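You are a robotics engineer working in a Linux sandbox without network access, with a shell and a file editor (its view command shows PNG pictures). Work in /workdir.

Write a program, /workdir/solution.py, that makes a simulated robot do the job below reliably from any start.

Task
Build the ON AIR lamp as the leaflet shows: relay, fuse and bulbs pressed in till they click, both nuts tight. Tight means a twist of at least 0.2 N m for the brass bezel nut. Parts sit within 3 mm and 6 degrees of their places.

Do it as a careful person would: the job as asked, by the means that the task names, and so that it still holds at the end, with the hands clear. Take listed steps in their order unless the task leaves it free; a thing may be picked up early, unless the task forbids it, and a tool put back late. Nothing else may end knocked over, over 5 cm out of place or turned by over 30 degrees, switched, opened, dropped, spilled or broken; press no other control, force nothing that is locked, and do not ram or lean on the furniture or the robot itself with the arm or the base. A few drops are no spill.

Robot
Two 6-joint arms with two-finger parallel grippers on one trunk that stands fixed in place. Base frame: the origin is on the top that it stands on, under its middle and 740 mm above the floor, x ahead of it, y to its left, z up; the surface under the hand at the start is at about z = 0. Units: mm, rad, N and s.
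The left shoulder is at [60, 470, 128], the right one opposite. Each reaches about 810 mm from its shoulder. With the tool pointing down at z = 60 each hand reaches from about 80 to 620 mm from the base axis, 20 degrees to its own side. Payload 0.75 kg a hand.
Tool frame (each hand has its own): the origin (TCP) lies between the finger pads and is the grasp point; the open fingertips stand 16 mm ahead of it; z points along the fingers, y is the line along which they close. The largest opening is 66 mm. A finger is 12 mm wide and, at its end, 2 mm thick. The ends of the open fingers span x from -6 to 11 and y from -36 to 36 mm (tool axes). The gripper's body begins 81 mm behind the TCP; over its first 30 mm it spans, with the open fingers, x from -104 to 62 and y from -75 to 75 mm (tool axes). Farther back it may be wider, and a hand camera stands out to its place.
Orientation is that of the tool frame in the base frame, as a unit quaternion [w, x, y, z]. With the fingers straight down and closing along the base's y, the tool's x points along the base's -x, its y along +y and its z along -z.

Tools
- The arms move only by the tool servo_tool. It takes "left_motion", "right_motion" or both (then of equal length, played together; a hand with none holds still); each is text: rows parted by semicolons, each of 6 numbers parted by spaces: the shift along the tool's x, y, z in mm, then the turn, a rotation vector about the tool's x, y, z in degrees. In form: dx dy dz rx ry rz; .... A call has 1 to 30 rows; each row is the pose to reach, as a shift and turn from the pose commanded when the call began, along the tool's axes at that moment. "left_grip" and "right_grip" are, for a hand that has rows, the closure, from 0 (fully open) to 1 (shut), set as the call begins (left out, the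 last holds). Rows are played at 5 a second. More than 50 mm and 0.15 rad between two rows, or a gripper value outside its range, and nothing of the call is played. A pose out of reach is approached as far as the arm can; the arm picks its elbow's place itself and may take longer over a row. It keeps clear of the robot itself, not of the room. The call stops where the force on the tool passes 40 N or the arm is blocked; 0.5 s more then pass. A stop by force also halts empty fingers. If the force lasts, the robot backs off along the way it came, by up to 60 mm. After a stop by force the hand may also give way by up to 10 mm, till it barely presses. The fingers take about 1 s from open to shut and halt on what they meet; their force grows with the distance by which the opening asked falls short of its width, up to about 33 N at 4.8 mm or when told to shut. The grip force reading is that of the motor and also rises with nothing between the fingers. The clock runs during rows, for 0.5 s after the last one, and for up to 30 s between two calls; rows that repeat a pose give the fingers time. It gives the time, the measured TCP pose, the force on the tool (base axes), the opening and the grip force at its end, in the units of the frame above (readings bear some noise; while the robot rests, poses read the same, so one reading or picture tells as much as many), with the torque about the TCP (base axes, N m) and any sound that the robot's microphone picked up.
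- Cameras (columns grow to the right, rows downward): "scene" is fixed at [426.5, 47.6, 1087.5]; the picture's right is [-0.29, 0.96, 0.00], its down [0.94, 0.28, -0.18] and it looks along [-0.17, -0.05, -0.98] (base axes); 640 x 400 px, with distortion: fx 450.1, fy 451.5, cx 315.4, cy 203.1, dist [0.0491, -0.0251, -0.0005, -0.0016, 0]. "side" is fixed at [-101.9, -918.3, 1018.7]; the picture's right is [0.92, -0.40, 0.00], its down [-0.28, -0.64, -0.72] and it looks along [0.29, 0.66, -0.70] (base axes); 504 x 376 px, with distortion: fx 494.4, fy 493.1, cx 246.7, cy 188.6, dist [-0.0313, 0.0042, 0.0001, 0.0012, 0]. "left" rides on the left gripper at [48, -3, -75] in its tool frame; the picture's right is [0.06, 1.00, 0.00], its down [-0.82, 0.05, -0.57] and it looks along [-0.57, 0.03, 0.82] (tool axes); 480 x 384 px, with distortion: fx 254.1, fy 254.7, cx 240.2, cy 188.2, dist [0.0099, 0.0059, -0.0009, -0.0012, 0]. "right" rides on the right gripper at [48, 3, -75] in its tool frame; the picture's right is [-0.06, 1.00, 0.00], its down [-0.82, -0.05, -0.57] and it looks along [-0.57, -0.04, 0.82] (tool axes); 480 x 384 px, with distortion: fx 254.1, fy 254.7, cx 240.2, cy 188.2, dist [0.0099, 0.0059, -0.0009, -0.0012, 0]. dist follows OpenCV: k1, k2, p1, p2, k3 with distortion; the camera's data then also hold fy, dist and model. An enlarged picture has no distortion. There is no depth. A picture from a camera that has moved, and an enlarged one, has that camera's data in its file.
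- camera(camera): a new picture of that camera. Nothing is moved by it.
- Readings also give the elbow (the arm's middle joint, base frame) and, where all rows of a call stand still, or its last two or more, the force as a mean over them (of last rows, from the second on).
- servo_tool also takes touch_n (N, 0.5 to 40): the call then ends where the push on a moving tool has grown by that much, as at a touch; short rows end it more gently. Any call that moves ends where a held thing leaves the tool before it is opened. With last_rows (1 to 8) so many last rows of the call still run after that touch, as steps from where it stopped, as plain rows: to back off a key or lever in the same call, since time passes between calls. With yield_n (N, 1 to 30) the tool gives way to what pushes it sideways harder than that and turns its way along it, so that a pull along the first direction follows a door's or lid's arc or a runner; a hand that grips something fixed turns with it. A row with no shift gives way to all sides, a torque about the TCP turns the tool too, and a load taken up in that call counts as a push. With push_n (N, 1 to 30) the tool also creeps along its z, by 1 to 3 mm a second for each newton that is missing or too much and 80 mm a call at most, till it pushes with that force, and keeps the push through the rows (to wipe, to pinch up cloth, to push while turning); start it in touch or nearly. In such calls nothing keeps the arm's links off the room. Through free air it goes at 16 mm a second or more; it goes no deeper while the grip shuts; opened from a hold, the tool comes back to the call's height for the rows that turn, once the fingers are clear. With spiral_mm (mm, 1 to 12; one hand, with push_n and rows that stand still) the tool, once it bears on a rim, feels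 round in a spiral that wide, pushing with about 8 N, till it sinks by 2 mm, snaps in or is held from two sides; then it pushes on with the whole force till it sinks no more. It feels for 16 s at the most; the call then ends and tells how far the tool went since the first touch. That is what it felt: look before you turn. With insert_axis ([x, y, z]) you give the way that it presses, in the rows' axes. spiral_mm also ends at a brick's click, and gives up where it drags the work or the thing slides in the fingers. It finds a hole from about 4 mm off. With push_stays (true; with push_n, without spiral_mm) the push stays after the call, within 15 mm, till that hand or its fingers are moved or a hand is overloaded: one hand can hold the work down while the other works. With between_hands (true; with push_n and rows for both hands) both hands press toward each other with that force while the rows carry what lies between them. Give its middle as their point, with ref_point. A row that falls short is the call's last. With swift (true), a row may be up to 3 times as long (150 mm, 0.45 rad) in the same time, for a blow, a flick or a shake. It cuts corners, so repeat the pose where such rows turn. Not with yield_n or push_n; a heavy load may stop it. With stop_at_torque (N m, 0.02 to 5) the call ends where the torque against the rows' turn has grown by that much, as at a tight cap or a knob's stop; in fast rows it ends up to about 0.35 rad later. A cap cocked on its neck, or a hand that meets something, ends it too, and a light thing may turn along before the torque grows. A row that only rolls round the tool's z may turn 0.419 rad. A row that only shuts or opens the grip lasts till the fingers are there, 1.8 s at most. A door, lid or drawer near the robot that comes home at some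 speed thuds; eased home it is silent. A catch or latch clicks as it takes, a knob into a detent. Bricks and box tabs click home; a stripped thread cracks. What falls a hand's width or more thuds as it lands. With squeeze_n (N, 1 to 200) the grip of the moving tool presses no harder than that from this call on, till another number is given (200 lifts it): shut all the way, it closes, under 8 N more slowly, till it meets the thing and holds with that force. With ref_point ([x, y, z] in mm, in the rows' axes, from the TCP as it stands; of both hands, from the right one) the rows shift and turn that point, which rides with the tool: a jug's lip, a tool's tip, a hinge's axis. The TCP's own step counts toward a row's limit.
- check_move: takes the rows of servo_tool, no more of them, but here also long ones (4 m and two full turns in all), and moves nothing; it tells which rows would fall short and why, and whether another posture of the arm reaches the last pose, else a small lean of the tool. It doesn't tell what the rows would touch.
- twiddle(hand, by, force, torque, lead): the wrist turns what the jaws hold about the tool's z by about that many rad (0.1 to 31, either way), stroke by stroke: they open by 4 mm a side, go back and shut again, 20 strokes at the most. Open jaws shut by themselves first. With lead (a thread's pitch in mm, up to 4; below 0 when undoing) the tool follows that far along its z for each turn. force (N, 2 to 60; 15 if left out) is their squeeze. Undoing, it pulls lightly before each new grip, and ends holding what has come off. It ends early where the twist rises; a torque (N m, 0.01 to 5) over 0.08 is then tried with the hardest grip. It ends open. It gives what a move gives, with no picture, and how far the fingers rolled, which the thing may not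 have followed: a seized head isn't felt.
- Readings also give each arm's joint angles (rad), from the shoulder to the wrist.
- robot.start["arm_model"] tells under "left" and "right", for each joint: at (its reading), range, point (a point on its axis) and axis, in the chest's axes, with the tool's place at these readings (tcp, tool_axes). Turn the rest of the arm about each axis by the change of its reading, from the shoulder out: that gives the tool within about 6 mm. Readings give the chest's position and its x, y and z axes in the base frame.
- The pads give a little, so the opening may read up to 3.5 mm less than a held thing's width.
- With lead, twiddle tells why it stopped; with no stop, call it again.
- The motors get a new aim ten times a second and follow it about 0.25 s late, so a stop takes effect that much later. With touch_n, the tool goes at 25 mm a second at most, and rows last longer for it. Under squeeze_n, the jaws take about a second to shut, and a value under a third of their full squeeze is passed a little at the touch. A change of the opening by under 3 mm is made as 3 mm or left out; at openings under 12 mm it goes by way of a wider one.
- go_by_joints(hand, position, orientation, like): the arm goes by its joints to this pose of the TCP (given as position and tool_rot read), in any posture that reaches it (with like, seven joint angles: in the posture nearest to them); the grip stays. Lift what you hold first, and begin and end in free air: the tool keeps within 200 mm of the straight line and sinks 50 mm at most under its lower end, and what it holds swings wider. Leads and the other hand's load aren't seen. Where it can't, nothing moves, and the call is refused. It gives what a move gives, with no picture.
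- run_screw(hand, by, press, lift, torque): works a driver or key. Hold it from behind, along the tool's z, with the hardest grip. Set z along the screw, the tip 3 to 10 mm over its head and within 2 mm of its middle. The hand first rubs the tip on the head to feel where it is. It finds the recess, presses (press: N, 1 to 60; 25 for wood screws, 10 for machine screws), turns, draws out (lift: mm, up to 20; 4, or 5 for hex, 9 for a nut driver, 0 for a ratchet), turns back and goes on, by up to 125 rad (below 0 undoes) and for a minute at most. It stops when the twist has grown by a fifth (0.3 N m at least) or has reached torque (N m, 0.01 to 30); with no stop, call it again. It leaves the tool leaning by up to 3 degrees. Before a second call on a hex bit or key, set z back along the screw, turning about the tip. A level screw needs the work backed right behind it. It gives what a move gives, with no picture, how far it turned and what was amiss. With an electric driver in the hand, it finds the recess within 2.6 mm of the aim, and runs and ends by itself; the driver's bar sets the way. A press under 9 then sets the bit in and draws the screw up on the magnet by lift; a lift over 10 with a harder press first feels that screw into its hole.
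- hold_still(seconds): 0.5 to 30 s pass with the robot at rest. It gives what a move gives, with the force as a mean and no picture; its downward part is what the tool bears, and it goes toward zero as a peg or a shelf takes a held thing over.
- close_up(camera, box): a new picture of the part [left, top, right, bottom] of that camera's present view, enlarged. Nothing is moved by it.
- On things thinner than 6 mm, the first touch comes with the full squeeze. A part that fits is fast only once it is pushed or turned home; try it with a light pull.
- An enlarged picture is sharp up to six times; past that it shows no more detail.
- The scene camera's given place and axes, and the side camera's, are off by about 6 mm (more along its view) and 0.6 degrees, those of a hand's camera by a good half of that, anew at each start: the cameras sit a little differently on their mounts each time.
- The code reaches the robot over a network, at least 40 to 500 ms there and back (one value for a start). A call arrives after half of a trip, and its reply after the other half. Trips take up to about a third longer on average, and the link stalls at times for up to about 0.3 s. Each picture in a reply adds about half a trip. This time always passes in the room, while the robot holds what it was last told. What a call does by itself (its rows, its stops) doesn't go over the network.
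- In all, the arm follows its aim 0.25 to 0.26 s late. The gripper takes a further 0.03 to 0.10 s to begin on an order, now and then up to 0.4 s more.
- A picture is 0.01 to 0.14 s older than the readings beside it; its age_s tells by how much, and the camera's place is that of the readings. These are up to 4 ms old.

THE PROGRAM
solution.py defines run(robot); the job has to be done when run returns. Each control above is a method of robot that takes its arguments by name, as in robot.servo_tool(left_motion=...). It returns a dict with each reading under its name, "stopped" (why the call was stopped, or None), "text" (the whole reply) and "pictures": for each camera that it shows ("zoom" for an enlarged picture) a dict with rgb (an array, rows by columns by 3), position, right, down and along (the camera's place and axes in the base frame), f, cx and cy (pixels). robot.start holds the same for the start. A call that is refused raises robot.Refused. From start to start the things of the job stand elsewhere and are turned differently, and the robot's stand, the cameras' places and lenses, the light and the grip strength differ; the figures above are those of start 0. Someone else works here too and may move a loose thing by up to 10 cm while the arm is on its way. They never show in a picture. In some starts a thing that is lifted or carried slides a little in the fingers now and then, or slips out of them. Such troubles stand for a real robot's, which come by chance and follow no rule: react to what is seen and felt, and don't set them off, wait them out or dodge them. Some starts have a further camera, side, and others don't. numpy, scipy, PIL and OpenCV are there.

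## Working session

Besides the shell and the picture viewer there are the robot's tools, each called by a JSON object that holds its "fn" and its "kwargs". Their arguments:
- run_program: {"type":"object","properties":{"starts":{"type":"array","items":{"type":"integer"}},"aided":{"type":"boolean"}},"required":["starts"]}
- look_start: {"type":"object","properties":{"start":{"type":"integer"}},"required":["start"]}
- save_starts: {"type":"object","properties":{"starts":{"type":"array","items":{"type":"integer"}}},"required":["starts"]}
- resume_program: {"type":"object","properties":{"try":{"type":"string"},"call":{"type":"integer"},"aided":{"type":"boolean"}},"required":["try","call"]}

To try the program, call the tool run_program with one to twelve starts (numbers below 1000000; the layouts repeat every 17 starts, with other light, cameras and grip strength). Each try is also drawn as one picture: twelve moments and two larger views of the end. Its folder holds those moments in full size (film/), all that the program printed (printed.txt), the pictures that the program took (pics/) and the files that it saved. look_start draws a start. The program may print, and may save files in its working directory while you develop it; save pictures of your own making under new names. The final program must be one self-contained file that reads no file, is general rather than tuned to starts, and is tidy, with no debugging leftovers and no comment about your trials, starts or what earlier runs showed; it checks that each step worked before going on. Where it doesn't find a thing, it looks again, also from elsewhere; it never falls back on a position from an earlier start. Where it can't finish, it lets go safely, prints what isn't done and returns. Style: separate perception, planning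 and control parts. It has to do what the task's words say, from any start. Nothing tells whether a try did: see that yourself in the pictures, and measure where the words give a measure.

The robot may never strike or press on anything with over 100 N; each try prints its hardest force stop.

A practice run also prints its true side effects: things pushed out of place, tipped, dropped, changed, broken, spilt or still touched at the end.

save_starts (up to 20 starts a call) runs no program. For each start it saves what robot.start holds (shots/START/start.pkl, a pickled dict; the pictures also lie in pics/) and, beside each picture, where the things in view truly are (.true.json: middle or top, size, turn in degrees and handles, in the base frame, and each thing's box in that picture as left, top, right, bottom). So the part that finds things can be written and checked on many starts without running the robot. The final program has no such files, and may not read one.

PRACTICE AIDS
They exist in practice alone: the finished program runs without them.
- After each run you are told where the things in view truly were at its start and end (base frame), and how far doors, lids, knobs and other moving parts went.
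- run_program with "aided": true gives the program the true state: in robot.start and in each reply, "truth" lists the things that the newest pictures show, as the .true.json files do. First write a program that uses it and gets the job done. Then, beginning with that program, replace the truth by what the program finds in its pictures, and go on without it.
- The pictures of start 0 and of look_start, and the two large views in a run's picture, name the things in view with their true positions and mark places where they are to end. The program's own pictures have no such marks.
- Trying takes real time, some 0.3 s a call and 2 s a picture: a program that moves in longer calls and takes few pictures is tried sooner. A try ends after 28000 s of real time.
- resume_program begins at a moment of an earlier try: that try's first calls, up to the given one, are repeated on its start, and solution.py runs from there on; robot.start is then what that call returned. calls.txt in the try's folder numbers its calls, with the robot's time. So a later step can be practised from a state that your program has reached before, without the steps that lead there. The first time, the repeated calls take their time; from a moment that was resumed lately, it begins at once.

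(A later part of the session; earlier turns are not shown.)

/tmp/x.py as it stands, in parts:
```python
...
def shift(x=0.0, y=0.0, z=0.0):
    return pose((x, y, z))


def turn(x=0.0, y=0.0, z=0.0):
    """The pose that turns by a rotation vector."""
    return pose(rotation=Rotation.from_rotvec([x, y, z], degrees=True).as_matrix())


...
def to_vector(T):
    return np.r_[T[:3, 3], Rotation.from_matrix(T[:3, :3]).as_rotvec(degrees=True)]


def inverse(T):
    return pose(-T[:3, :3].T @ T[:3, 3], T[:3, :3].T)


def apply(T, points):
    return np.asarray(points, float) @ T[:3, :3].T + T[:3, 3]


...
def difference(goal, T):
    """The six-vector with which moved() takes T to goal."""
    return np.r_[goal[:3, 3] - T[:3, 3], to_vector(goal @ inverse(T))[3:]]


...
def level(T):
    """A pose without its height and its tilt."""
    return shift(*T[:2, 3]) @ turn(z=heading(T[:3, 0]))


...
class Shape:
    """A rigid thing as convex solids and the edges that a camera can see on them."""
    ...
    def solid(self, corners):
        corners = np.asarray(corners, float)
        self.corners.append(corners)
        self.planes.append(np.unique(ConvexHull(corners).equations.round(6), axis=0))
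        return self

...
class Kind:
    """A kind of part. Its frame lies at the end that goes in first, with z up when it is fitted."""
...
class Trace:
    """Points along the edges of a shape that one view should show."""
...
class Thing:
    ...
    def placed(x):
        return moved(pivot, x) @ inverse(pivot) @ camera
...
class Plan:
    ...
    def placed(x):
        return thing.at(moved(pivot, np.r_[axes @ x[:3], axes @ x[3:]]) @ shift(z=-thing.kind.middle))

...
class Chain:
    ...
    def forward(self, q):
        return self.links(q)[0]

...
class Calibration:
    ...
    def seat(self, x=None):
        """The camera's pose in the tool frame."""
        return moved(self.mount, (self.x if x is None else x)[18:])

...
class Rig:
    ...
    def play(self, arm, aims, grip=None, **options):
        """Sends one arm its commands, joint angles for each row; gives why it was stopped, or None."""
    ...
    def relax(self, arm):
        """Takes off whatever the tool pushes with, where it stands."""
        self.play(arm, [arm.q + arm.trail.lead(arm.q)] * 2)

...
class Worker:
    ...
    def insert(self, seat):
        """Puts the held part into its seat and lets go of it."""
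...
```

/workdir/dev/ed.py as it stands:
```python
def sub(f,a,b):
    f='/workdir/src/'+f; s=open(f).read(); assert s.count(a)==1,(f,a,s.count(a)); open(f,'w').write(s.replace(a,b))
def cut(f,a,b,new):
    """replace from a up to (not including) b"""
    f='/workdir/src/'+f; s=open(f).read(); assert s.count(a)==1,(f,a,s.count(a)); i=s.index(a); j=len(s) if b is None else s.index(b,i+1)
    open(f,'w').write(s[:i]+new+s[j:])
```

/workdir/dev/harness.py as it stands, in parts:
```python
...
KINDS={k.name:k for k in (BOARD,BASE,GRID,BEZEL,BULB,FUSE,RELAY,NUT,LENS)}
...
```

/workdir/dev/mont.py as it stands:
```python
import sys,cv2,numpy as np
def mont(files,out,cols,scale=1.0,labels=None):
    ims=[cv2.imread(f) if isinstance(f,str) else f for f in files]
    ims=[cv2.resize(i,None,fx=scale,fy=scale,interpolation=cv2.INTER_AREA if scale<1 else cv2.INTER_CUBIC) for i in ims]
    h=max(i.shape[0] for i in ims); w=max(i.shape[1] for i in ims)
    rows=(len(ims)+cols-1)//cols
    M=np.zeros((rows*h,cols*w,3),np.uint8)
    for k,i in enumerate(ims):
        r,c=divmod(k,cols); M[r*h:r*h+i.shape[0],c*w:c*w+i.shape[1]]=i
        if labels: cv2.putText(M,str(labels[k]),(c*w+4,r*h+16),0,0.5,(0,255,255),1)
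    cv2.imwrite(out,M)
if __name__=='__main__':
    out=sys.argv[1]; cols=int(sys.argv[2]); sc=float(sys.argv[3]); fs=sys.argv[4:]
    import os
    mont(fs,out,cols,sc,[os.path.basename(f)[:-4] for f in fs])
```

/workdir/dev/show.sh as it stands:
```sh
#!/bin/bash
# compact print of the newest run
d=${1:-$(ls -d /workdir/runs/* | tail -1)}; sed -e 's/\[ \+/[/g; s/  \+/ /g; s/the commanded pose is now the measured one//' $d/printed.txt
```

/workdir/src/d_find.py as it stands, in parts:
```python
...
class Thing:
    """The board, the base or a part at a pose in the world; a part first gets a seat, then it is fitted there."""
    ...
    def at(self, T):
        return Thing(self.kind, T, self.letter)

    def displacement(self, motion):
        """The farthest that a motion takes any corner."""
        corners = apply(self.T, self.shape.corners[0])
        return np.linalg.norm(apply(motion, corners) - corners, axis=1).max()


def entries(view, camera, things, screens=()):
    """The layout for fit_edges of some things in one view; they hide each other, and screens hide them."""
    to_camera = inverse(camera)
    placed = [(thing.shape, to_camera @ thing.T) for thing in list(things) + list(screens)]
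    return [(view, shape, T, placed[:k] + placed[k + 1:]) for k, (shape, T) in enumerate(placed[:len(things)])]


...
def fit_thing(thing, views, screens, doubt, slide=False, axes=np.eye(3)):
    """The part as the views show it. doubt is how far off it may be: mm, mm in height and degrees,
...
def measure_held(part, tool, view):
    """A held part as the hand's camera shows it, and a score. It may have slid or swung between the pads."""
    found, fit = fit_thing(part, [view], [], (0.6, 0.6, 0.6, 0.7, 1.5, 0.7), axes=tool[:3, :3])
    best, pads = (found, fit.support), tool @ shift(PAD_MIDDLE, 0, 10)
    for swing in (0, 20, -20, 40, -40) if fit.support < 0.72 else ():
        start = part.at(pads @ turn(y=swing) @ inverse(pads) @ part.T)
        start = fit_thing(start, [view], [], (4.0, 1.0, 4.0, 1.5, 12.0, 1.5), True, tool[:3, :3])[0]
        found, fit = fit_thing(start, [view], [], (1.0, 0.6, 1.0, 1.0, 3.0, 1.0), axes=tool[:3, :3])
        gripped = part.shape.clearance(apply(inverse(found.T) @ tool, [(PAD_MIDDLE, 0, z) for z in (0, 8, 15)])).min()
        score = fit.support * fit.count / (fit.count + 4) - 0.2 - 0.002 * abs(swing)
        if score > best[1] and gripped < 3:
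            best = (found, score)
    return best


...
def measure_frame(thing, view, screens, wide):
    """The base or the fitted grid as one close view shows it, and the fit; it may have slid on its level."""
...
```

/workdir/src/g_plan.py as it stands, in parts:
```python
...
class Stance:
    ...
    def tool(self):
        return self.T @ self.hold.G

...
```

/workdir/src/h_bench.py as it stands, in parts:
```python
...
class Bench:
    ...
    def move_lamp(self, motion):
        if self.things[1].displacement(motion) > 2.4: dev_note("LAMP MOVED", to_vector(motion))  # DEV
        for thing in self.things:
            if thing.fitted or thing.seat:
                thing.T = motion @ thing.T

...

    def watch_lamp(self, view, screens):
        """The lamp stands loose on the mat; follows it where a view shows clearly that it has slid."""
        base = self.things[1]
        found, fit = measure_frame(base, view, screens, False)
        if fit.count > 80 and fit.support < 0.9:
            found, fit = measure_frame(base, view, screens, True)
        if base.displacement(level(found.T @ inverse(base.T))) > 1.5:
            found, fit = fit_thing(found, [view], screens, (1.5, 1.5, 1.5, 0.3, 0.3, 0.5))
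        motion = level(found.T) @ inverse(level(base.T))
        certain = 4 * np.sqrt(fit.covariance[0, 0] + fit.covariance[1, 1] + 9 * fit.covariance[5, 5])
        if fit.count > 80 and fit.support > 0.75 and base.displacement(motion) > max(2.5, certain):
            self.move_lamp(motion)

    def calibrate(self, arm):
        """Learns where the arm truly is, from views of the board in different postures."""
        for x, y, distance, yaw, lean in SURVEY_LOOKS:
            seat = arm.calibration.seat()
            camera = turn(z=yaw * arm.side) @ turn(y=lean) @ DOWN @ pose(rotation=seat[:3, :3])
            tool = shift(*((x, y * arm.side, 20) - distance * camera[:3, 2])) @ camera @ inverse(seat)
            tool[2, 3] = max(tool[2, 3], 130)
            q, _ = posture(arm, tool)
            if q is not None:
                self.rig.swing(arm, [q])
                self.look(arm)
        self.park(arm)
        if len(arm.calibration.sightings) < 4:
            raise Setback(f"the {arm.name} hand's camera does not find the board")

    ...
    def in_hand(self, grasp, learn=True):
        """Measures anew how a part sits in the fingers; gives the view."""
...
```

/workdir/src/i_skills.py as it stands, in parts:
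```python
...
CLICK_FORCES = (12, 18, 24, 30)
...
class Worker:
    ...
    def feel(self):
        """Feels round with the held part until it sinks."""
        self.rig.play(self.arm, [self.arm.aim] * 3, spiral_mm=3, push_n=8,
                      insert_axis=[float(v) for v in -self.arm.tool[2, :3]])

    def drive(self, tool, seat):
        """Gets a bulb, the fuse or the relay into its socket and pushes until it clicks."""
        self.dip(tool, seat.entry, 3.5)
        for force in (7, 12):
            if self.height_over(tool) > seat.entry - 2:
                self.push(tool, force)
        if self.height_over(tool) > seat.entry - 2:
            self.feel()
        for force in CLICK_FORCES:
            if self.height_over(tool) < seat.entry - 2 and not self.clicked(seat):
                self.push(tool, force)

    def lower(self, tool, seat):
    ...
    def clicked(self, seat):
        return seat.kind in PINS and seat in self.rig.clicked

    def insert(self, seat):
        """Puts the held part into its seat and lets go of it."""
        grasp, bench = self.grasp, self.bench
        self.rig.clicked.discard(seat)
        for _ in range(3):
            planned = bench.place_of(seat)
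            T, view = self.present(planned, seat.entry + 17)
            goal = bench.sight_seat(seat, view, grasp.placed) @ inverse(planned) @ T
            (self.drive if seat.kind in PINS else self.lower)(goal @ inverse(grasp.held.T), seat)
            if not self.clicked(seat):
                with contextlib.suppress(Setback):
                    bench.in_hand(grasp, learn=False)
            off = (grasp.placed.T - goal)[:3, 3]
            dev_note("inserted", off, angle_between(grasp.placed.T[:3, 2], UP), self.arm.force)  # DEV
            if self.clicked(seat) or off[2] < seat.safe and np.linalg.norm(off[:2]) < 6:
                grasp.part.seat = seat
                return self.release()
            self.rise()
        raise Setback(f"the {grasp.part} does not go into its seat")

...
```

```bash
cd /workdir && for d in runs/03[0-3]_*; do bash dev/show.sh $d | awk -v D=${d##*/} '/plan /{p=$0} /lined up/{ if ($6 < -0.7) {print D, p; print; f=1; next} } f&&/push|snap|first touch/{print} /inserted/{ if(f) print; f=0}' ; done | cut -c1-130 | head -150
```

```text
030_start10  plan bulb: right lean 45A w18.1 gap 7 G[-16.7 0. 29.2] cost 0.9+1.0+0.3 
 lined up 0.35 8 sunk -0.77 [0.37 0.8 ] [-3.3 -5.9 8.7]
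 push 7 [-0.35 -0.52 5.09] [1.7 1.9 3.9]
 push 12 [-0.2 -0.62 1.62] [-0.2 2.5 10.8]
 [403 servo_tool] heard: snap 
 push 18 [0.1 -0.51 0.38] [-0.8 -2.8 20.6]
 inserted [0.1 -0.51 0.38] 0.19 [-0.8 -2.8 20.6]
030_start10  plan bulb: left lean 45A w18.1 gap 2.5 G[-15. 0. 32.] cost 2.1+1.3+0.5 
 lined up 0.14 8 sunk -0.86 [0.03 -1.11] [-1.8 4.2 4.6]
 push 7 [-1.02 1.17 4.94] [1.1 -1.9 3. ]
 push 12 [-0.65 1. 1.31] [-0.3 -2.1 11.8]
 push 18 [-0.78 0.63 1.06] [-0.9 -3. 20.3]
 [703 servo_tool] heard: snap 
 push 24 [-0.79 0.85 -0.19] [0.8 -2.2 20.3]
 inserted [-0.79 0.85 -0.19] 0.12 [0.8 -2.2 20.3]
030_start11  plan bulb: right lean 45B w18.1 gap 7 G[20.7 0. 27.7] cost 0.1+1.0+0.3 
 lined up 0.38 6 sunk -1.38 [-0.29 0.21] [-3.6 -5.6 10.7]
 push 7 [-0.72 -0.26 4.58] [1.4 3.9 1.2]
 push 12 [-1.28 -0.36 2.1 ] [0.2 2.3 10.4]
 [940 servo_tool] heard: snap 
 push 18 [-1.45 -0.11 0.98] [-3.1 -1.1 21.1]
 inserted [-1.45 -0.11 0.98] 0.32 [-3.1 -1.1 21.1]
030_start13  plan bulb: right lean 55B w18.1 gap 7 G[23.7 0. 25.7] cost 0.1+1.0+0.6 
 lined up 0.44 7 sunk -0.86 [0.76 1. ] [0.3 -8. 8.5]
 push 7 [0.66 1.2 8.79] [-0.3 3.6 9.3]
 push 12 [0.7 1.21 8.73] [-1. 2.3 16. ]
 [564 servo_tool] the right tool went since the first touch: [-1.1, -1.7, -7.5] | stopped in row 3 (right hand): it sank and bears
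 push 12 [-0.72 0.01 1.2 ] [-1.5 -6.1 15.8]
 push 18 [-0.76 0.16 1.05] [-1.6 -8.2 21.9]
 [570 servo_tool] heard: snap 
 push 24 [-0.98 0.25 -0.02] [-1.7 -6.5 28.6]
 inserted [-0.98 0.25 -0.02] 0.59 [-1.7 -6.5 28.6]
032_start0  plan bulb: left lean 55B w18.1 gap 7 G[25.8 0. 27.1] cost 0.4+1.2+0.7 
 lined up 0.45 6 sunk -0.99 [0.64 -1.22] [-5.2 5.8 3.6]
 push 7 [0.71 -1.19 8.93] [4.6 -6.6 8.9]
 push 12 [0.66 -1.11 8.88] [1.6 -4.2 13. ]
 [471 servo_tool] the left tool went since the first touch: [0.0, 2.4, -7.3] | stopped in row 3 (left hand): it sank and bears aga
 push 12 [0.28 1.72 0.75] [-0.9 1. 12.5]
 [476 servo_tool] heard: snap 
 push 18 [0.21 1.24 -0.19] [-0.1 -1.4 19.5]
 inserted [0.21 1.24 -0.19] 0.16 [-0.1 -1.4 19.5]
032_start12  plan bulb: left lean 55B w18.1 gap 7 G[25.8 0. 27.1] cost 0.2+1.2+0.6 
 lined up 0.27 2 sunk -0.72 [-0.23 -0.98] [-2.9 6.4 8.3]
 push 7 [-0.74 0.77 5.66] [1.3 0.1 4.2]
 push 12 [-0.72 0.49 1.18] [-0.2 -0.7 11.1]
 [483 servo_tool] heard: snap 
 push 18 [-0.57 0.36 -0.06] [-2.6 4.9 22.8]
 inserted [-0.57 0.36 -0.06] 0.47 [-2.6 4.9 22.8]
032_start15  plan bulb: right lean 45A w18.1 gap 7 G[-15. 0. 27.5] cost 0.5+1.0+0.4 
 lined up 0.3 6 sunk -2.73 [0.93 1.09] [-1. -3. 5.3]
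 push 7 [0.62 -1.38 11.2 ] [-0.3 -5.3 6.1]
 push 12 [0.59 -1.75 11.1 ] [1. 4.2 14.8]
 [590 servo_tool] the right tool went since the first touch: [0.8, 0.8, -4.7] 
 inserted [3.16 -0.39 5.76] 2.05 [1.5 3.5 0.9]
032_start15  plan bulb: right lean 55B w18.1 gap 7 G[21.7 0. 24.3] cost 1.3+1.0+0.6 
 lined up 0.39 4 sunk -1.07 [-0.38 1.63] [-1.3 -3.4 8.4]
 push 7 [-0.41 1.93 9. ] [-0.5 2.9 9.2]
 push 12 [-0.42 1.96 8.87] [0.2 -0.4 14.8]
 [915 servo_tool] the right tool went since the first touch: [-0.7, -2.7, -7.5] | stopped in row 3 (right hand): it sank and bears
 push 12 [-1.82 -0.03 0.7 ] [-1.2 -5.3 17. ]
 [920 servo_tool] heard: snap 
 push 18 [-1.59 -0.35 -0.4 ] [-1.6 -6.7 21.8]
 inserted [-1.59 -0.35 -0.4 ] 0.42 [-1.6 -6.7 21.8]
032_start16  plan bulb: right lean 45B w18.1 gap 7 G[22.5 0. 29.5] cost 0.1+1.0+0.3 
 lined up 0.36 3 sunk -0.75 [0.13 0.5 ] [-0.7 -3.2 6.5]
 push 7 [-0.53 -0.89 6.1 ] [2.5 2.2 2.2]
 push 12 [-0.39 -1.03 1.22] [2.4 5.1 6.8]
 push 12 [-0.19 -1.12 1.17] [0.6 2.5 14. ]
 push 18 [0.21 -0.92 1.04] [-1.1 2.9 19.9]
 [878 servo_tool] heard: snap 
 push 24 [-0.14 -0.98 0.43] [1.1 1.3 25. ]
 inserted [-0.14 -0.98 0.43] 0.27 [1.1 1.3 25. ]
033_start34  plan bulb: left lean 55B w18.1 gap 7 G[25.8 0. 27.1] cost 0.4+1.2+1.2 
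 lined up 1.28 12 sunk -2.09 [-0.82 -0.46] [-1.1 3.7 5.8]
 push 7 [-0.89 -0.39 10.14] [-0.6 -3.2 7.4]
 push 12 [-0.96 0.19 10.09] [0. 2.7 13.3]
 [488 servo_tool] the left tool went since the first touch: [-0.6, 1.0, -4.0] 
 push 12 [-1.67 -1.13 5.92] [0.3 -2.6 14.4]
 push 18 [-1.96 0.12 4.51] [-0.4 0.5 18.9]
 push 24 [-1.77 -0.16 3.48] [-0.3 -1.8 24.2]
 push 30 [-2.29 1.8 -1.71] [-0.7 2.2 29.4]
 inserted [-2.39 1.98 -2.2 ] 0.82 [-1.2 2.1 30. ]
033_start39  plan bulb: right lean 45A w18.1 gap 7 G[-16.7 0. 30.7] cost 0.4+1.1+0.7 
 lined up 0.4 4 sunk -0.85 [-0.18 0.95] [-1.6 -5.2 3.9]
 push 7 [-0.27 1. 8.76] [1.8 7.8 8.6]
 push 12 [-0.73 -2.09 1.17] [2. 7.5 6.4]
 push 12 [-0.78 -1.77 0.59] [-1.2 2.1 14.4]
 [748 servo_tool] heard: snap 
 push 18 [-0.61 -1.16 -0.21] [0.7 5.7 17.2]
 inserted [-0.61 -1.16 -0.21] 0.43 [0.7 5.7 17.2]
033_start42  plan nut: left lean 50B w25.2 gap 7 G[8.5 0. 20.5] cost 1.1+1.9+0.3 
 lined up 0.43 1 sunk -0.77 [0.24 -0.34] [-5.2 7.9 12.8]
 [1487 servo_tool] the left tool went since the first touch: [-1.0, 0.7, -0.1] 
 inserted [-0.6 0.05 15.98] 1.15 [-3.6 1.9 -1.1]
033_start46  plan bulb: right lean 55B w18.1 gap 7 G[21.7 0. 24.3] cost 0.3+1.0+0.7 
 lined up 0.33 3 sunk -1.49 [0.63 0.85] [-1.4 -4.4 8.1]
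 push 7 [0.51 1.08 9.3 ] [-0.4 1.2 9.5]
 push 12 [0.4 1.05 9.31] [-0.3 2. 14. ]
 [565 servo_tool] the right tool went since the first touch: [-1.5, -0.7, -3.6] 
 inserted [0.56 3.17 9.72] 2.49 [-1.8 1.3 -0.4]
033_start47  plan fuse: right lean 45A w14.1 gap 7 G[-10. 0. 25.5] cost 1.3+0.9+0.6 
 lined up 0.24 3 sunk -1.25 [0.49 0.98] [-1.1 -7.5 5.1]
 push 7 [0.46 0.57 9.84] [0.5 -1.3 6.8]
 push 12 [0.42 -0.46 6.79] [2.5 6.5 7.1]
 [358 servo_tool] the right tool went since the first touch: [-0.6, 0.0, -5.8] | heard: snap | stopped in row 3 (right hand): it s
 inserted [-0.02 -1.24 0.64] 1.8 [-1.1 -0.4 -0.9]
033_start47  plan bulb: left lean 65B w18.1 gap 2.5 G[26. 0. 24.7] cost 2.0+1.1+1.3 
 lined up 0.29 3 sunk -0.79 [-0.16 0.27] [0.6 5.3 4.8]
 push 7 [-0.64 -0.3 7.46] [1.5 5. 3.9]
 push 12 [-0.79 -0.64 1.54] [1.1 1.2 8. ]
 push 12 [-0.66 -0.84 1.24] [-0.9 3.3 14.4]
 [473 servo_tool] heard: snap 
 push 18 [-0.71 -0.91 0.47] [-1.1 -2.7 21.1]
 inserted [-0.71 -0.91 0.47] 0.37 [-1.1 -2.7 21.1]
033_start47  plan bulb: left lean 65B w18.1 gap 4 G[26. 0. 24.7] cost 1.2+1.1+0.9 
 lined up 0.37 4 sunk -0.97 [0.08 -0.8 ] [-1. 4.2 9.7]
 push 7 [0.25 -0.95 9.02] [-2.7 -1.7 10.5]
 push 12 [-0.06 -1.21 8.96] [-1.6 0.6 17.1]
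 [758 servo_tool] the left tool went since the first touch: [-1.1, 0.3, -7.2] | stopped in row 3 (left hand): it sank and bears ag
 [761 servo_tool] heard: snap 
 push 12 [-1.24 -0.67 0.02] [-4.4 2.7 17.8]
 inserted [-1.24 -0.67 0.02] 0.75 [-4.4 2.7 17.8]
033_start50  plan bulb: left lean 65B w18.1 gap 4 G[26. 0. 24.7] cost 0.3+1.1+1.5 
 lined up 0.33 3 sunk -0.76 [0.02 -0.42] [-2.7 6.8 8.7]
 push 7 [0.05 -0. 8.43] [-1.6 3.5 11.1]
 push 12 [-1.57 1.76 1.05] [1.3 -1.6 10.7]
 push 12 [-1.22 0.78 0.97] [-1.9 4.9 17.6]
 [523 servo_tool] heard: snap 
 push 18 [-0.55 0.71 -0.2 ] [-0.3 2.3 21.6]
 inserted [-0.55 0.71 -0.2 ] 0.55 [-0.3 2.3 21.6]
033_start52  plan bulb: right lean 55B w18.1 gap 7 G[25.8 0. 27.1] cost 0.3+1.2+0.9 
 lined up 0.28 3 sunk -0.73 [-0.25 1.24] [-0.6 -4. 8.5]
 push 7 [-0.22 1.48 8.66] [0.1 3.3 9. ]
 push 12 [-0.29 1.39 8.66] [0. 3.9 14. ]
 [769 servo_tool] the right tool went since the first touch: [0.4, -1.2, -7.4] | stopped in row 3 (right hand): it sank and bears 
 push 12 [-0.54 0.33 0.86] [1.4 -3.1 14. ]
 [773 servo_tool] heard: snap 
 push 18 [-0.55 0.14 -0.12] [1.1 -3.7 20.3]
 inserted [-0.55 0.14 -0.12] 0.38 [1.1 -3.7 20.3]
```

```bash
cd /workdir && bash dev/show.sh runs/033_start39 | grep -E "SEAT|Setback|inspect|survey|height" | sed -n 1,40p | cut -c1-200
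```

```text
 survey: gr[91,33] be[203,,-1] R[,-9,318] I[254,385] A[-89,221] N[-110,-116] O[,-36,-359] re[,74,422] fu[,210,-213] nu[,244,-269] nu[,158,-403] bu[,52,313] bu[,98,337] bu[123,338] bu[,135,-298] bu[,17
 cal 17.1/3.17(0.79,697) cal 9.9/0.37(0.73,703) cal 3.1/0.06(0.96,843) cal 2.2/0.18(0.94,625) cal 0.6/0.16(0.99,222) cal 0.6/0.24(0.92,312) cal 0.2/0.24(0.99,153) cal 0.4/0.09(0.94,332) cal 22.1/4.81(
 #9 inspect relay score 0.95 moved [0.1 -0.1 0.1] [0.1 0.3 0.1] cal 0.4/0.19(0.96,252)
 height 0.15 
ck 143 SEAT fuse [-14. 24.] t=286
 #14 inspect fuse score 0.75 moved [0.1 -0.1 0. ] [0.1 -0.2 0. ] cal 0.3/0.10(0.96,406)
 height 0.04 
ck 185 SEAT bulb [0. -24.] t=370
 #19 inspect bulb score 0.83 moved [-0.1 -0.1 0.8] [0.3 0.5 0. ] cal 0.5/0.12(0.96,228)
 height 0.88 
ck 222 SEAT bulb [0. 72.] t=451
 #24 inspect bulb score 0.79 moved [0. -0. 0.4] [0.4 0.5 0. ] cal 0.4/0.08(0.98,341)
 height 0.48 
ck 254 SEAT bulb [0. -72.] t=512
 #29 inspect bulb score 0.88 moved [0.1 0.1 0.5] [-0.2 -0.1 0. ] cal 0.3/0.04(0.98,349)
 height 0.5 
ck 296 SEAT bulb [0. 120.] t=592
Setback: the bezel has been moved.
 survey: gr[91,33] be[203,,-1] R[,-9,318] I[254,385] A[-89,221] N[-110,-116] O[,-36,-359] nu[,244,-269] nu[,158,-403] bu[122,337] bu[,135,-298]
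SEAT bulb [0. 120.] t=676
Setback: servo_tool was refused: row 1 steps farther than a row can; nothing moved.
 survey: gr[91,33] be[203,,-1] R[,-9,318] I[254,385] A[-89,221] N[-110,-116] O[,-36,-359] nu[,244,-269] nu[,158,-403] bu[122,337] bu[,135,-298]
SEAT bulb [0. -120.] t=764
 #42 inspect bulb score 0.93 moved [0.1 -0.1 0.5] [-0.1 -0.1 0. ] cal 0.3/0.14(0.95,262)
 height 0.48 
ck 436 SEAT bulb [0. 120.] t=846
Setback: the bulb cannot be looked at.
 survey: gr[91,33] be[203,,-1] R[,-9,318] I[254,385] A[-89,221] N[-110,-116] O[,-36,-359] nu[,244,-269] nu[,158,-403] bu[,135,-298]
SEAT bulb [0. 120.] t=860
 #43 inspect bulb score 0.00 moved [0. 0. 0.] [0. 0. 0.] cal 0.4/0.25(0.99,145)
 #44 inspect bulb score 0.76 moved [0. 0. 0.6] [-0. -0. 0.] cal 0.3/0.19(0.95,349)
 height 0.62 
ck 459 SEAT grid [0. 0.] t=878
 #50 inspect grid score 0.98 moved [-0.4 0.6 -0.1] [-0. 0. 0.] cal 0.2/0.09(0.98,245)
 height -0.01 
ck 500 SEAT lens A [0. -24.] t=953
 #56 inspect lens A score 0.83 moved [0.4 -0.1 -0.3] [-0.7 0. -0. ] cal 0.2/0.12(0.99,256)
 height 0.03 
ck 541 SEAT lens N [0. 72.] t=1022
 #62 inspect lens N score 0.80 moved [0.3 -0.1 0.1] [-0.8 0.2 -0.1] cal 0.3/0.07(0.96,251)
```

```bash
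cd /workdir && bash dev/show.sh runs/033_start46 | grep -E "SEAT|Setback|LAMP|frame|survey|seat " | cut -c1-160 | sed -n 1,90p
```

```text
 frame base 0.97 [-0.21 0.77 3.61 0.27 0.42 -0.02]
 frame grid 1.0 [-0.11 0.4 1.74 0.28 0.02 0.02]
 frame bezel 0.98 [0.6 -0.74 -3.45 -0.46 -1.06 -0.04]
 survey: gr[110,,,0] be[204,,-1] R[,,3,326] A[-41,237] I[129,344] N[,-84,-248] O[,-46,-375] re[220,198] fu[,,49,-238] nu[,243,-242] nu[,104,-374] bu[,233,-379] 
 cal 7.1/2.58(0.84,632) cal 8.8/3.07(0.82,582) cal 3.7/0.16(0.91,704) cal 6.3/1.10(0.87,613) cal 1.1/0.27(0.93,226) cal 0.8/0.40(0.93,309) cal 1.2/0.29(0.98,184
 seat [0.03 0.25] 0.96 142
 seat [-0.04 0.01] 0.96 662
ck 103 SEAT fuse [-14. 24.] t=238
 seat [0.11 -0.05] 0.96 463
 seat [0.19 -0.12] 0.97 372
ck 142 SEAT bulb [0. -24.] t=318
 seat [-0.11 -0.14] 0.94 327
 seat [-0.14 -0.13] 1.0 341
ck 189 SEAT bulb [0. 72.] t=406
 seat [-0.02 -0.3 ] 1.0 192
 seat [0.09 0.02] 0.99 393
ck 222 SEAT bulb [0. -72.] t=476
 seat [-0.12 -0.07] 0.99 367
 seat [0.29 -0.05] 0.97 396
 seat [0.08 -0.01] 0.99 284
ck 282 SEAT bulb [0. 120.] t=599
Setback: the bulb is not where it was seen.
ck 298 frame base 0.84 [-0.35 0.75 3.21 0.06 0.71 -0.01]
 frame grid 1.0 [-0.05 0.17 0.65 0.08 -0.01 0.01]
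 frame bezel 0.98 [-0.03 -0.44 -2.01 -0.3 0.37 -0.03]
 survey: gr[110,,,0] be[204,,-1] R[,,3,326] A[-41,237] I[129,344] N[,-84,-248] O[,-46,-375] nu[,243,-242] nu[,104,-374] bu[,195,-399] bu[134,441]
SEAT bulb [0. 120.] t=651
 seat [-0.12 -0.04] 0.97 275
 seat [-0.01 0.17] 0.99 319
ck 338 SEAT bulb [0. -120.] t=725
 seat [0.02 0.14] 0.98 301
 seat [-0.16 -0.02] 0.99 335
ck 373 SEAT grid [0. 0.] t=799
 seat [0. 0.] 0.0 0
 seat [0.15 0.14] 0.97 154
ck 422 SEAT lens A [0. -24.] t=879
 seat [-0.37 -0.02] 1.0 285
 seat [-0.62 -0.21] 0.97 694
ck 456 SEAT lens N [0. 72.] t=941
 seat [-0.45 0.07] 0.99 374
 seat [-0.19 -0.11] 0.99 515
ck 495 SEAT lens I [0. -72.] t=1017
 seat [-0.01 -0.1 ] 0.99 296
 seat [-0.27 0.08] 0.97 476
ck 543 SEAT lens O [0. 120.] t=1104
 LAMP MOVED [1.27 0.24 0. 0. 0. 0.55]
 seat [-0.75 -0.14] 0.79 417
 seat [-0.74 -0.53] 1.0 353
ck 591 SEAT lens R [0. -120.] t=1193
Setback: the lamp is not where it was.
ck 621 frame grid 0.88 [-1.59 0.04 2.17 0.21 0.49 -0.61]
 LAMP MOVED [-1.82 0.13 0. 0. 0. -0.61]
 frame bezel 0.97 [0.17 -0.39 -1.88 -0.32 0.26 -0.03]
 survey: be[204,,-2] R[,,3,327] nu[,243,-242] nu[,104,-374]
SEAT lens R [0. -120.] t=1267
 LAMP MOVED [3.99 -1.09 0. 0. 0. 1.27]
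 seat [-6.47 0.63] 0.88 104
 LAMP MOVED [-3.52 0.65 0. 0. 0. -1.2 ]
 seat [-0.13 -0.07] 0.9 156
ck 670 SEAT bezel [0. 0.] t=1337
 seat [-0. -0.] 0.0 0
 seat [0.21 -0. ] 0.97 139
ck 707 SEAT nut [0. 158.] t=1395
 seat [0.15 0.06] 0.96 46
 seat [-0.01 0.02] 1.0 47
 seat [-0.17 -0.08] 0.91 152
ck 831 SEAT nut [0. -158.] t=1646
 seat [-0.23 0.17] 1.0 89
 seat [-0.17 -0.02] 0.99 262
 LAMP MOVED [-1.5 -1.42 0. 0. 0. -0.54]
 seat [-0.09 -0.09] 0.95 143
```

```bash
cd /workdir && bash dev/show.sh runs/033_start46 | sed -n '/ck 543/,/ck 670/p' | cut -c1-170; ls runs/033_start46/pics | grep png | awk -F_ '$1>=570 && $1<=760' | tr '\n' ' '; sed -n '591,670p' runs/033_start46/calls.txt | grep -n "camera" | tr '\n' ';'
```

```text
ck 543 SEAT lens O [0. 120.] t=1104
 #63 examine lens O score 0.91 moved [0.1 -0.9 -1. ] [0.9 0.1 -0.1] cal 0.1/0.15(0.93,57)
 plan lens O: right lean 25A w41.6 gap 7 G[-4.8 0. 28. ] cost 0.3+0.9+0.9 
 #64 hover lens O score 0.98 moved [0. 0.1 0.1] [-0.2 -0.3 0.1] cal 0.5/0.09(0.99,68)
 grasp off [0.88 -0.3 0.19] closed 40.9 41.6
 #65 in hand lens O score 0.99 moved [0.1 -0.1 -0. ] [0.1 0.7 -0.1] cal 0.5/0.12(1.00,41)
 LAMP MOVED [1.27 0.24 0. 0. 0. 0.55]
 #66 in hand lens O score 0.99 moved [0.1 0.1 -0. ] [0.3 0.1 0.1] cal 0.3/0.07(0.87,117)
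 seat [-0.75 -0.14] 0.79 417
 lined up 0.43 8 sunk 2.53 [-0.11 -0.55] [1.1 4.3 4. ]
 #67 in hand lens O score 0.99 moved [-0.1 0.1 -0.1] [0. 0.4 0.1] 
 inserted [-0.05 -0.28 0.19] 0.27 [5.7 17. 2.4]
 seat [-0.74 -0.53] 1.0 353
 #68 inspect lens O score 0.88 moved [0.2 0.1 -0.2] [0.3 0.1 0.8] cal 0.4/0.20(0.90,279)
 height -0.05 
ck 591 SEAT lens R [0. -120.] t=1193
 #69 examine lens R score 0.87 moved [-0.1 -0. -1.7] [-0.3 0.2 0.1] cal 0.4/0.06(0.95,84)
 plan lens R: left lean 25B w41.6 gap 7 G[8.8 0. 28. ] cost 0.2+0.9+0.1 
 #70 hover lens R score 0.94 moved [0. -0. 0.2] [0. -0.6 -0.1] cal 0.2/0.03(0.90,168)
 grasp off [0.09 0.17 0.57] closed 40.9 41.6
 #71 in hand lens R score 0.56 moved [1.7 -0.1 4.8] [-0.1 0.4 -0.3] cal 0.2/0.05(0.90,114)
 #72 in hand lens R score 0.85 moved [0. 0.1 -0. ] [0. 2.6 0.1] cal 0.2/0.10(0.95,38)
Setback: the lamp is not where it was.
ck 621 frame grid 0.88 [-1.59 0.04 2.17 0.21 0.49 -0.61]
 LAMP MOVED [-1.82 0.13 0. 0. 0. -0.61]
 frame bezel 0.97 [0.17 -0.39 -1.88 -0.32 0.26 -0.03]
 survey: be[204,,-2] R[,,3,327] nu[,243,-242] nu[,104,-374]
SEAT lens R [0. -120.] t=1267
 LAMP MOVED [3.99 -1.09 0. 0. 0. 1.27]
 #73 examine lens R score 0.88 moved [-1.3 -0.3 -0.4] [0.5 -2.4 -0.1] cal 0.3/0.09(1.00,82)
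 plan lens R: left lean 12B w41.6 gap 7 G[5.3 0. 29.2] cost 0.0+0.9+0.7 
 #74 hover lens R score 0.91 moved [-0. 0.1 0.1] [0. -0.5 0. ] cal 0.1/0.07(0.95,169)
 grasp off [0.48 0.13 0.16] closed 40.9 41.6
 #75 in hand lens R score 0.94 moved [0.1 0.1 0.5] [0.1 -0.4 -0.1] cal 0.1/0.04(0.96,119)
 #76 in hand lens R score 0.77 moved [0.1 -0. -0.1] [0.1 0.9 -0. ] cal 0.1/0.02(0.78,55)
 seat [-6.47 0.63] 0.88 104
 lined up 0.57 8 sunk 1.93 [0.27 0.45] [-3.1 9.2 -0.3]
 #77 in hand lens R score 0.76 moved [-0.3 0. 0.4] [0. -0.7 0. ] 
 inserted [-0.18 -1.2 -0.09] 1.06 [4.3 -11.8 4.4]
 LAMP MOVED [-3.52 0.65 0. 0. 0. -1.2 ]
 seat [-0.13 -0.07] 0.9 156
 #78 inspect lens R score 0.95 moved [-0.4 0.2 -0. ] [-0.7 -0.1 0.1] cal 0.2/0.09(0.99,221)
 height 0.25 
ck 670 SEAT bezel [0. 0.] t=1337
571_left.png 589_left.png 596_left.png 602_right.png 606_right.png 609_right.png 619_right.png 624_right.png 638_right.png 646_right.png 651_left.png 655_left.png 658_left.png 664_left.png 669_left.png 679_scene.png 680_zoom.png 681_zoom.png 682_zoom.png 683_zoom.png 687_left.png 691_left.png 694_left.png 702_left.png 706_left.png 719_left.png 727_left.png 730_left.png 733_left.png 736_left.png 744_left.png 747_left.png 758_left.png 1:591 1193.3 s camera;6:596 1209.4 s camera;10:600 1219.1 s camera;13:603 1226.3 s camera;19:609 1235.0 s camera;23:613 1245.5 s camera;33:623 1267.1 s camera;41:631 1275.9 s camera;45:635 1285.8 s camera;48:638 1292.5 s camera;56:646 1303.0 s camera;60:650 1312.8 s camera;73:663 1327.4 s camera;80:670 1337.4 s camera;
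```

```bash
cd /workdir && P=runs/033_start46/pics && python dev/mont.py view/m.png 4 1 $P/619_right.png $P/624_right.png $P/664_left.png $P/669_left.png $P/687_left.png $P/691_left.png $P/706_left.png $P/727_left.png
```

```text
(no output)
```

View /workdir/view/m.png

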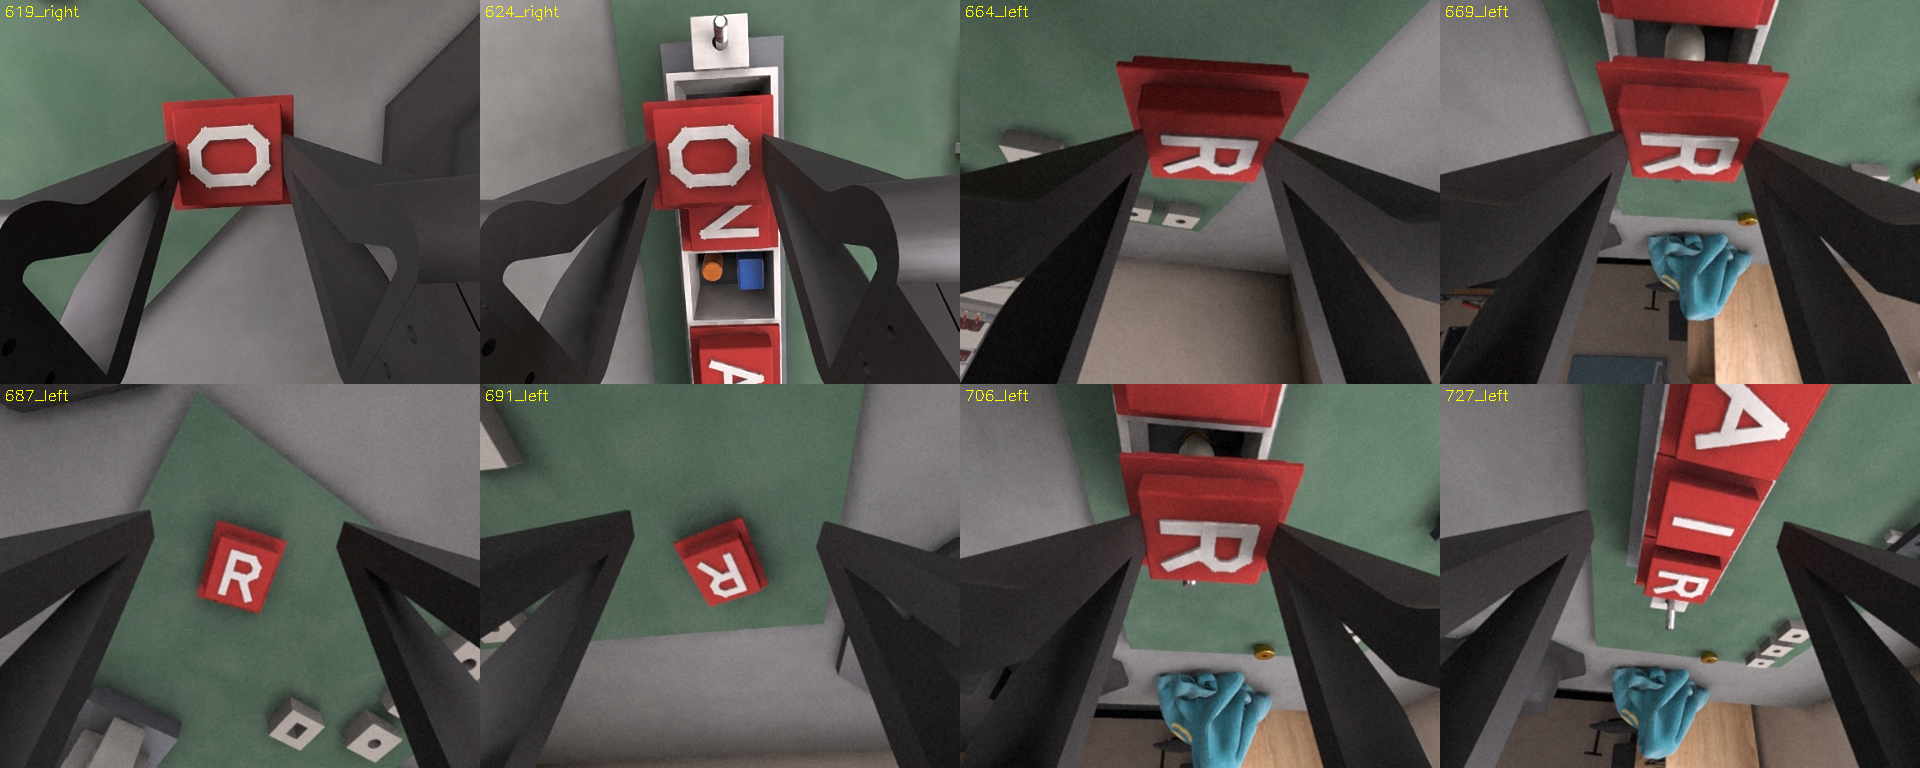

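```bash
cd /workdir && cp -r src /tmp/src_033 && cat > /tmp/e1.py <<'EOF'
import sys; sys.path.insert(0,'/workdir/dev')
from ed import sub, cut
sub('f_motion', '''        count = int(np.abs(aims[0] - arm.aim)[:5].max() / 0.05)
        aims = list(np.linspace(arm.aim, aims[0], count + 2)[1:-1]) + list(aims)
''', '''        aims = arm.paced(list(aims))
''')
sub('f_motion', '''    def rows(self, aims):
''', '''    def paced(self, aims):
        """These commands, with more put in between wherever a row would step too far."""
        rows = []
        for a, b in zip([self.aim] + aims, aims):
            step = difference(self.chain.forward(b), self.chain.forward(a))
            size = max(np.linalg.norm(step[:3]) / 45, np.linalg.norm(step[3:]) / (8 if (a - b)[:5].any() else 23.5))
            rows += list(np.linspace(a, b, int(size) + 2)[1:])
        return rows

    def rows(self, aims):
''')
sub('i_skills', '''        self.rig.relax(arm)
        grasp.part.T = grasp.placed.T
''', '''        grasp.part.T = grasp.placed.T
        self.rig.relax(arm)
''')
sub('i_skills', '''        """Feels round with the held part until it sinks."""
        self.rig.play(self.arm, [self.arm.aim] * 3, spiral_mm=3, push_n=8,
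                      insert_axis=[float(v) for v in -self.arm.tool[2, :3]])
''', '''        """Feels round with the held part; tells whether it found its way in."""
        outcome = self.rig.play(self.arm, [self.arm.aim] * 3, spiral_mm=3, push_n=8,
                                insert_axis=[float(v) for v in -self.arm.tool[2, :3]])
        return outcome is not None and "sank" in outcome
''')
EOF
cat dev/ed.py; grep -h "first touch" runs/03*/printed.txt | sed 's/.*first touch: \[[^]]*\]//' | sort | uniq -c | sort -rn | cut -c1-260
```

```text
def sub(f,a,b):
    f='/workdir/src/'+f; s=open(f).read(); assert s.count(a)==1,(f,a,s.count(a)); open(f,'w').write(s.replace(a,b))
def cut(f,a,b,new):
    """replace from a up to (not including) b"""
    f='/workdir/src/'+f; s=open(f).read(); assert s.count(a)==1,(f,a,s.count(a)); i=s.index(a); j=len(s) if b is None else s.index(b,i+1)
    open(f,'w').write(s[:i]+new+s[j:])
     21  
     15  | stopped in row 3 (right hand): it sank and bears again, or is held from two sides; the commanded pose is now the measured one 
     14  | stopped in row 3 (left hand): it sank and bears again, or is held from two sides; the commanded pose is now the measured one 
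      1  | heard: snap | stopped in row 3 (right hand): it sank and bears again, or is held from two sides; the commanded pose is now the measured one 
```

```bash
cd /workdir && for d in runs/03*; do bash dev/show.sh $d | awk -v D=${d##*/} '/plan /{p=$2" "$3" "$4" "$5" "$6} /first touch/{ if ($0 !~ /sank/) {t=$0; f=1} } f&&/inserted/{print D, p, t, $0; f=0}' ; done | sed 's/servo_tool\] the [a-z]* tool went since the first touch//' | cut -c1-170
```

```text
030_start11 lens R: left lean 25A  [1511 : [0.4, -1.9, -2.0]   inserted [0.91 -1.88 0.03] 2.26 [1.6 -3.2 0.3]
030_start11 nut: right lean 35B w25.2  [1679 : [-1.4, -1.1, -2.4]   inserted [-1.83 -0.91 5.29] 0.6 [-1.2 -2.4 -1.5]
030_start3 relay: left lean 45A w21.6  [247 : [0.0, -0.3, -1.6]   inserted [-0.17 0.08 2.78] 0.3 [1.5 -3.7 16.9]
032_start0 relay: left lean 45A w21.6  [293 : [0.1, -2.5, -1.9]   inserted [-0.33 0.11 1.11] 0.25 [1. -0.9 23.8]
032_start12 bezel: left lean 25B w58  [1290 : [-1.6, 1.6, -0.7]   inserted [1.04 -1.23 11.47] 0.16 [-5.2 12.5 3.6]
032_start12 bezel: left lean 25B w58  [1347 : [-1.2, 1.1, -1.7]   inserted [0.86 -2.06 10.01] 0.47 [-4.4 11.6 4.7]
032_start12 bezel: left lean 12B w58  [1441 : [0.1, 1.7, -1.0]   inserted [0.92 -1.2 10.96] 0.69 [-5.7 13.5 2.7]
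032_start12 bezel: left lean 12B w58  [1474 : [-1.7, 0.5, -0.7]   inserted [-0.44 -1.82 10.72] 0.71 [-5.5 11.7 3.5]
032_start12 bezel: left lean 12B w58  [1511 : [-1.0, -0.1, -1.9]   inserted [-0.25 -1.38 10.78] 0.66 [-4.2 10.5 3.5]
032_start15 bulb: right lean 45A w18.1  [590 : [0.8, 0.8, -4.7]   inserted [3.16 -0.39 5.76] 2.05 [1.5 3.5 0.9]
032_start15 bulb: left lean 65B w18.1  [1021 : [1.8, -0.9, -1.5]   inserted [1.1 -2.56 9.34] 5.57 [-1.5 0.6 -0.5]
032_start16 bezel: right lean 25B w58  [1502 : [0.0, -0.8, -1.0]   inserted [1.01 0.81 11.84] 1.36 [-2.8 -6.7 7.2]
032_start16 bezel: right lean 25B w58  [1544 : [-1.1, -2.1, -1.5]   inserted [0.09 0.9 11.76] 2.2 [-6.6 -13.6 10.8]
032_start16 bezel: right lean 25B w58  [1583 : [0.1, -1.3, -1.6]   inserted [1.03 0.83 11.53] 2.39 [-5.7 -10.6 6.6]
032_start16 bezel: right lean 12B w58  [1689 : [-1.8, -1.2, -1.2]   inserted [-0.05 1.3 11.74] 1.93 [-6. -9.3 9.5]
032_start16 bezel: right lean 12B w58  [1733 : [-1.6, -0.3, -1.0]   inserted [-0.15 1.27 11.99] 1.47 [-5.8 -8.7 7.2]
032_start16 bezel: right lean 12B w58  [1771 : [-0.3, -1.1, -1.0]   inserted [1.13 0.71 11.64] 2.0 [-4.2 -10.1 7.5]
033_start34 bulb: left lean 55B w18.1  [488 : [-0.6, 1.0, -4.0]   inserted [-2.39 1.98 -2.2 ] 0.82 [-1.2 2.1 30. ]
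033_start42 nut: left lean 50B w25.2  [1487 : [-1.0, 0.7, -0.1]   inserted [-0.6 0.05 15.98] 1.15 [-3.6 1.9 -1.1]
033_start46 bulb: right lean 55B w18.1  [565 : [-1.5, -0.7, -3.6]   inserted [0.56 3.17 9.72] 2.49 [-1.8 1.3 -0.4]
033_start50 nut: right lean 35B w25.2  [1413 : [-0.6, -1.2, -1.1]   inserted [-0.72 1.11 5.85] 0.43 [-0.4 1.6 -0.6]
```

```bash
cd /workdir && cat > /tmp/e1.py <<'EOF'
import sys; sys.path.insert(0,'/workdir/dev')
from ed import sub, cut
sub('f_motion.py', '''        count = int(np.abs(aims[0] - arm.aim)[:5].max() / 0.05)
        aims = list(np.linspace(arm.aim, aims[0], count + 2)[1:-1]) + list(aims)
''', '''        aims = arm.paced(list(aims))
''')
sub('f_motion.py', '''    def rows(self, aims):
''', '''    def paced(self, aims):
        """These commands, with more put in between wherever a row would step too far."""
        rows = []
        for a, b in zip([self.aim] + aims, aims):
            step = difference(self.chain.forward(b), self.chain.forward(a))
            size = max(np.linalg.norm(step[:3]) / 45, np.linalg.norm(step[3:]) / (8 if (a - b)[:5].any() else 23.5))
            rows += list(np.linspace(a, b, int(size) + 2)[1:])
        return rows

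    def rows(self, aims):
''')
sub('i_skills.py', '''        self.rig.relax(arm)
        grasp.part.T = grasp.placed.T
''', '''        grasp.part.T = grasp.placed.T
        self.rig.relax(arm)
''')
sub('i_skills.py', '''    def drive(self, tool, seat):
''', '''    def slip(self):
        """How far the held part has slid in the fingers since it was last measured; infinite if it is not seen."""
        before = self.grasp.held.T[:3, 3]
        try:
            self.bench.in_hand(self.grasp, learn=False)
        except Setback:
            return np.inf
        return np.linalg.norm(self.grasp.held.T[:3, 3] - before)

    def drive(self, tool, seat):
''')
sub('i_skills.py', '''            self.feel()
        for force in CLICK_FORCES:
''', '''            self.feel()
            if not self.clicked(seat) and self.slip() > 1.5:
                return
        for force in CLICK_FORCES:
''')
sub('i_skills.py', '''            if not self.clicked(seat):
                with contextlib.suppress(Setback):
                    bench.in_hand(grasp, learn=False)
''', '''            known = self.clicked(seat) or self.slip() < np.inf or seat.kind not in PINS
''')
sub('i_skills.py', '''            if self.clicked(seat) or off[2] < seat.safe and np.linalg.norm(off[:2]) < 6:
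''', '''            if self.clicked(seat) or known and off[2] < seat.safe and np.linalg.norm(off[:2]) < 6:
''')
sub('d_find.py', '''    for swing in (0, 20, -20, 40, -40) if fit.support < 0.72 else ():
        start = part.at(pads @ turn(y=swing) @ inverse(pads) @ part.T)
''', '''    for swing, back in ((0, 0), (0, 7), (20, 0), (-20, 0), (40, 0), (-40, 0)) if fit.support < 0.72 else ():
        start = part.at(pads @ turn(y=swing) @ inverse(pads) @ part.T @ shift(z=back))
''')
sub('d_find.py', "- 0.2 - 0.002 * abs(swing)", "- 0.2 - 0.002 * abs(swing) - 0.005 * back")
cut('h_bench.py', '    def watch_lamp(self', '    def calibrate(self', '''    def watch_lamp(self, view, screens):
        """The lamp stands loose on the mat; follows it where a view shows clearly that it has slid."""
        base = self.things[1]
        shown = apply(base.T, Trace(*entries(view, view.T, [base], screens)[0]).points)
        if len(shown) < 40:
            return

        def motion_to(thing):
            motion = level(thing.T) @ inverse(level(base.T))
            return motion, np.linalg.norm(apply(motion, shown) - shown, axis=1).mean()
        found, fit = measure_frame(base, view, screens, False)
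        if fit.count > 80 and fit.support < 0.9:
            found, fit = measure_frame(base, view, screens, True)
        if motion_to(found)[1] > 1.0:
            found, fit = fit_thing(found, [view], screens, (1.5, 1.5, 1.5, 0.3, 0.3, 0.5))
        motion, slide = motion_to(found)
        certain = 4 * np.sqrt(fit.covariance[0, 0] + fit.covariance[1, 1] + 9 * fit.covariance[5, 5])
        if fit.count > 80 and fit.support > 0.75 and slide > 1.5 and base.displacement(motion) > max(2.5, certain):
            self.move_lamp(motion)

''')
EOF
python /tmp/e1.py && cat > /tmp/t9.py <<'EOF'
import sys; sys.path.insert(0,'/workdir/dev')
from harness import *
import pickle
def load(f):
    label,kind,letter,T0,T1,vs,axes=pickle.load(open(f,'rb'))
    for v in vs:
        v.tone=cv2.GaussianBlur(np.sqrt(v.rgb.astype(np.float32)+4),(0,0),0.7)
        sc=[]
        for corners,T in v.screens:
            s=Shape()
            for c in corners: s.solid(c)
            sc.append(Thing(Kind('f',s,1,0.0),T))
        v.screens=sc
    return label,Thing(KINDS[kind],T0,letter),T1,vs,axes
for f in sorted(glob.glob('/workdir/runs/03[23]_*/fit*.pkl')):
    label,part,T1,vs,axes=load(f)
    if label!='in hand': continue
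    found,score=measure_held(part,axes,vs[0])
    d=np.linalg.norm((found.T-T1)[:3,3])
    if d>0.3 or score<0.45: print(f[-28:],part,round(score,2),'moved',to_vector(inverse(part.T)@found.T).round(1),'old',to_vector(inverse(part.T)@T1).round(1))
EOF
python /tmp/t9.py
```

```text
/runs/032_start12/fit049.pkl grid 0.31 moved [ 0.2 -0.2 -0.5 -0.1 -0.1 -0.2] old [ 0.2 -0.2 -0.5 -0.1 -0.1 -0.2]
/runs/032_start12/fit087.pkl bezel 0.43 moved [ 1.4  0.5  3.5  1.8 -2.   0.7] old [ 0.6  0.7 -3.   0.6 -1.2 -0. ]
/runs/032_start12/fit088.pkl bezel 0.41 moved [-0.2 -0.2 -0.  -0.2 -0.2  0.1] old [-0.2 -0.2 -0.  -0.2 -0.2  0.1]
/runs/032_start12/fit089.pkl bezel 0.44 moved [ 0.3 -0.2  0.3  0.2 -0.2  0.5] old [ 0.3 -0.2  0.3  0.2 -0.2  0.5]
/runs/032_start15/fit021.pkl bulb 0.42 moved [-1.4 -0.3 -1.1  0.1 -1.   0. ] old [-1.4 -0.3 -1.1  0.1 -1.   0. ]
/runs/032_start16/fit111.pkl bezel 0.72 moved [ 0.   0.   0.6  2.1 -0.4 -0.2] old [-0.2  0.2  0.2  0.9  0.   0.3]
/runs/032_start16/fit113.pkl bezel 0.73 moved [ 0.   0.1  0.6  2.4 -0.1  0.1] old [-0.3 -0.9 -0.  -0.2  1.7  1.1]
/runs/033_start34/fit019.pkl bulb 0.37 moved [-1.2 -0.1 11.   0.2  0.  -0. ] old [-3.9  0.2  3.9  0.3  5.6 -0. ]
/runs/033_start47/fit009.pkl fuse 0.44 moved [-0.6  0.1  1.9 -0.1  0.2  0. ] old [-0.6  0.1  1.9 -0.1  0.2  0. ]
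```

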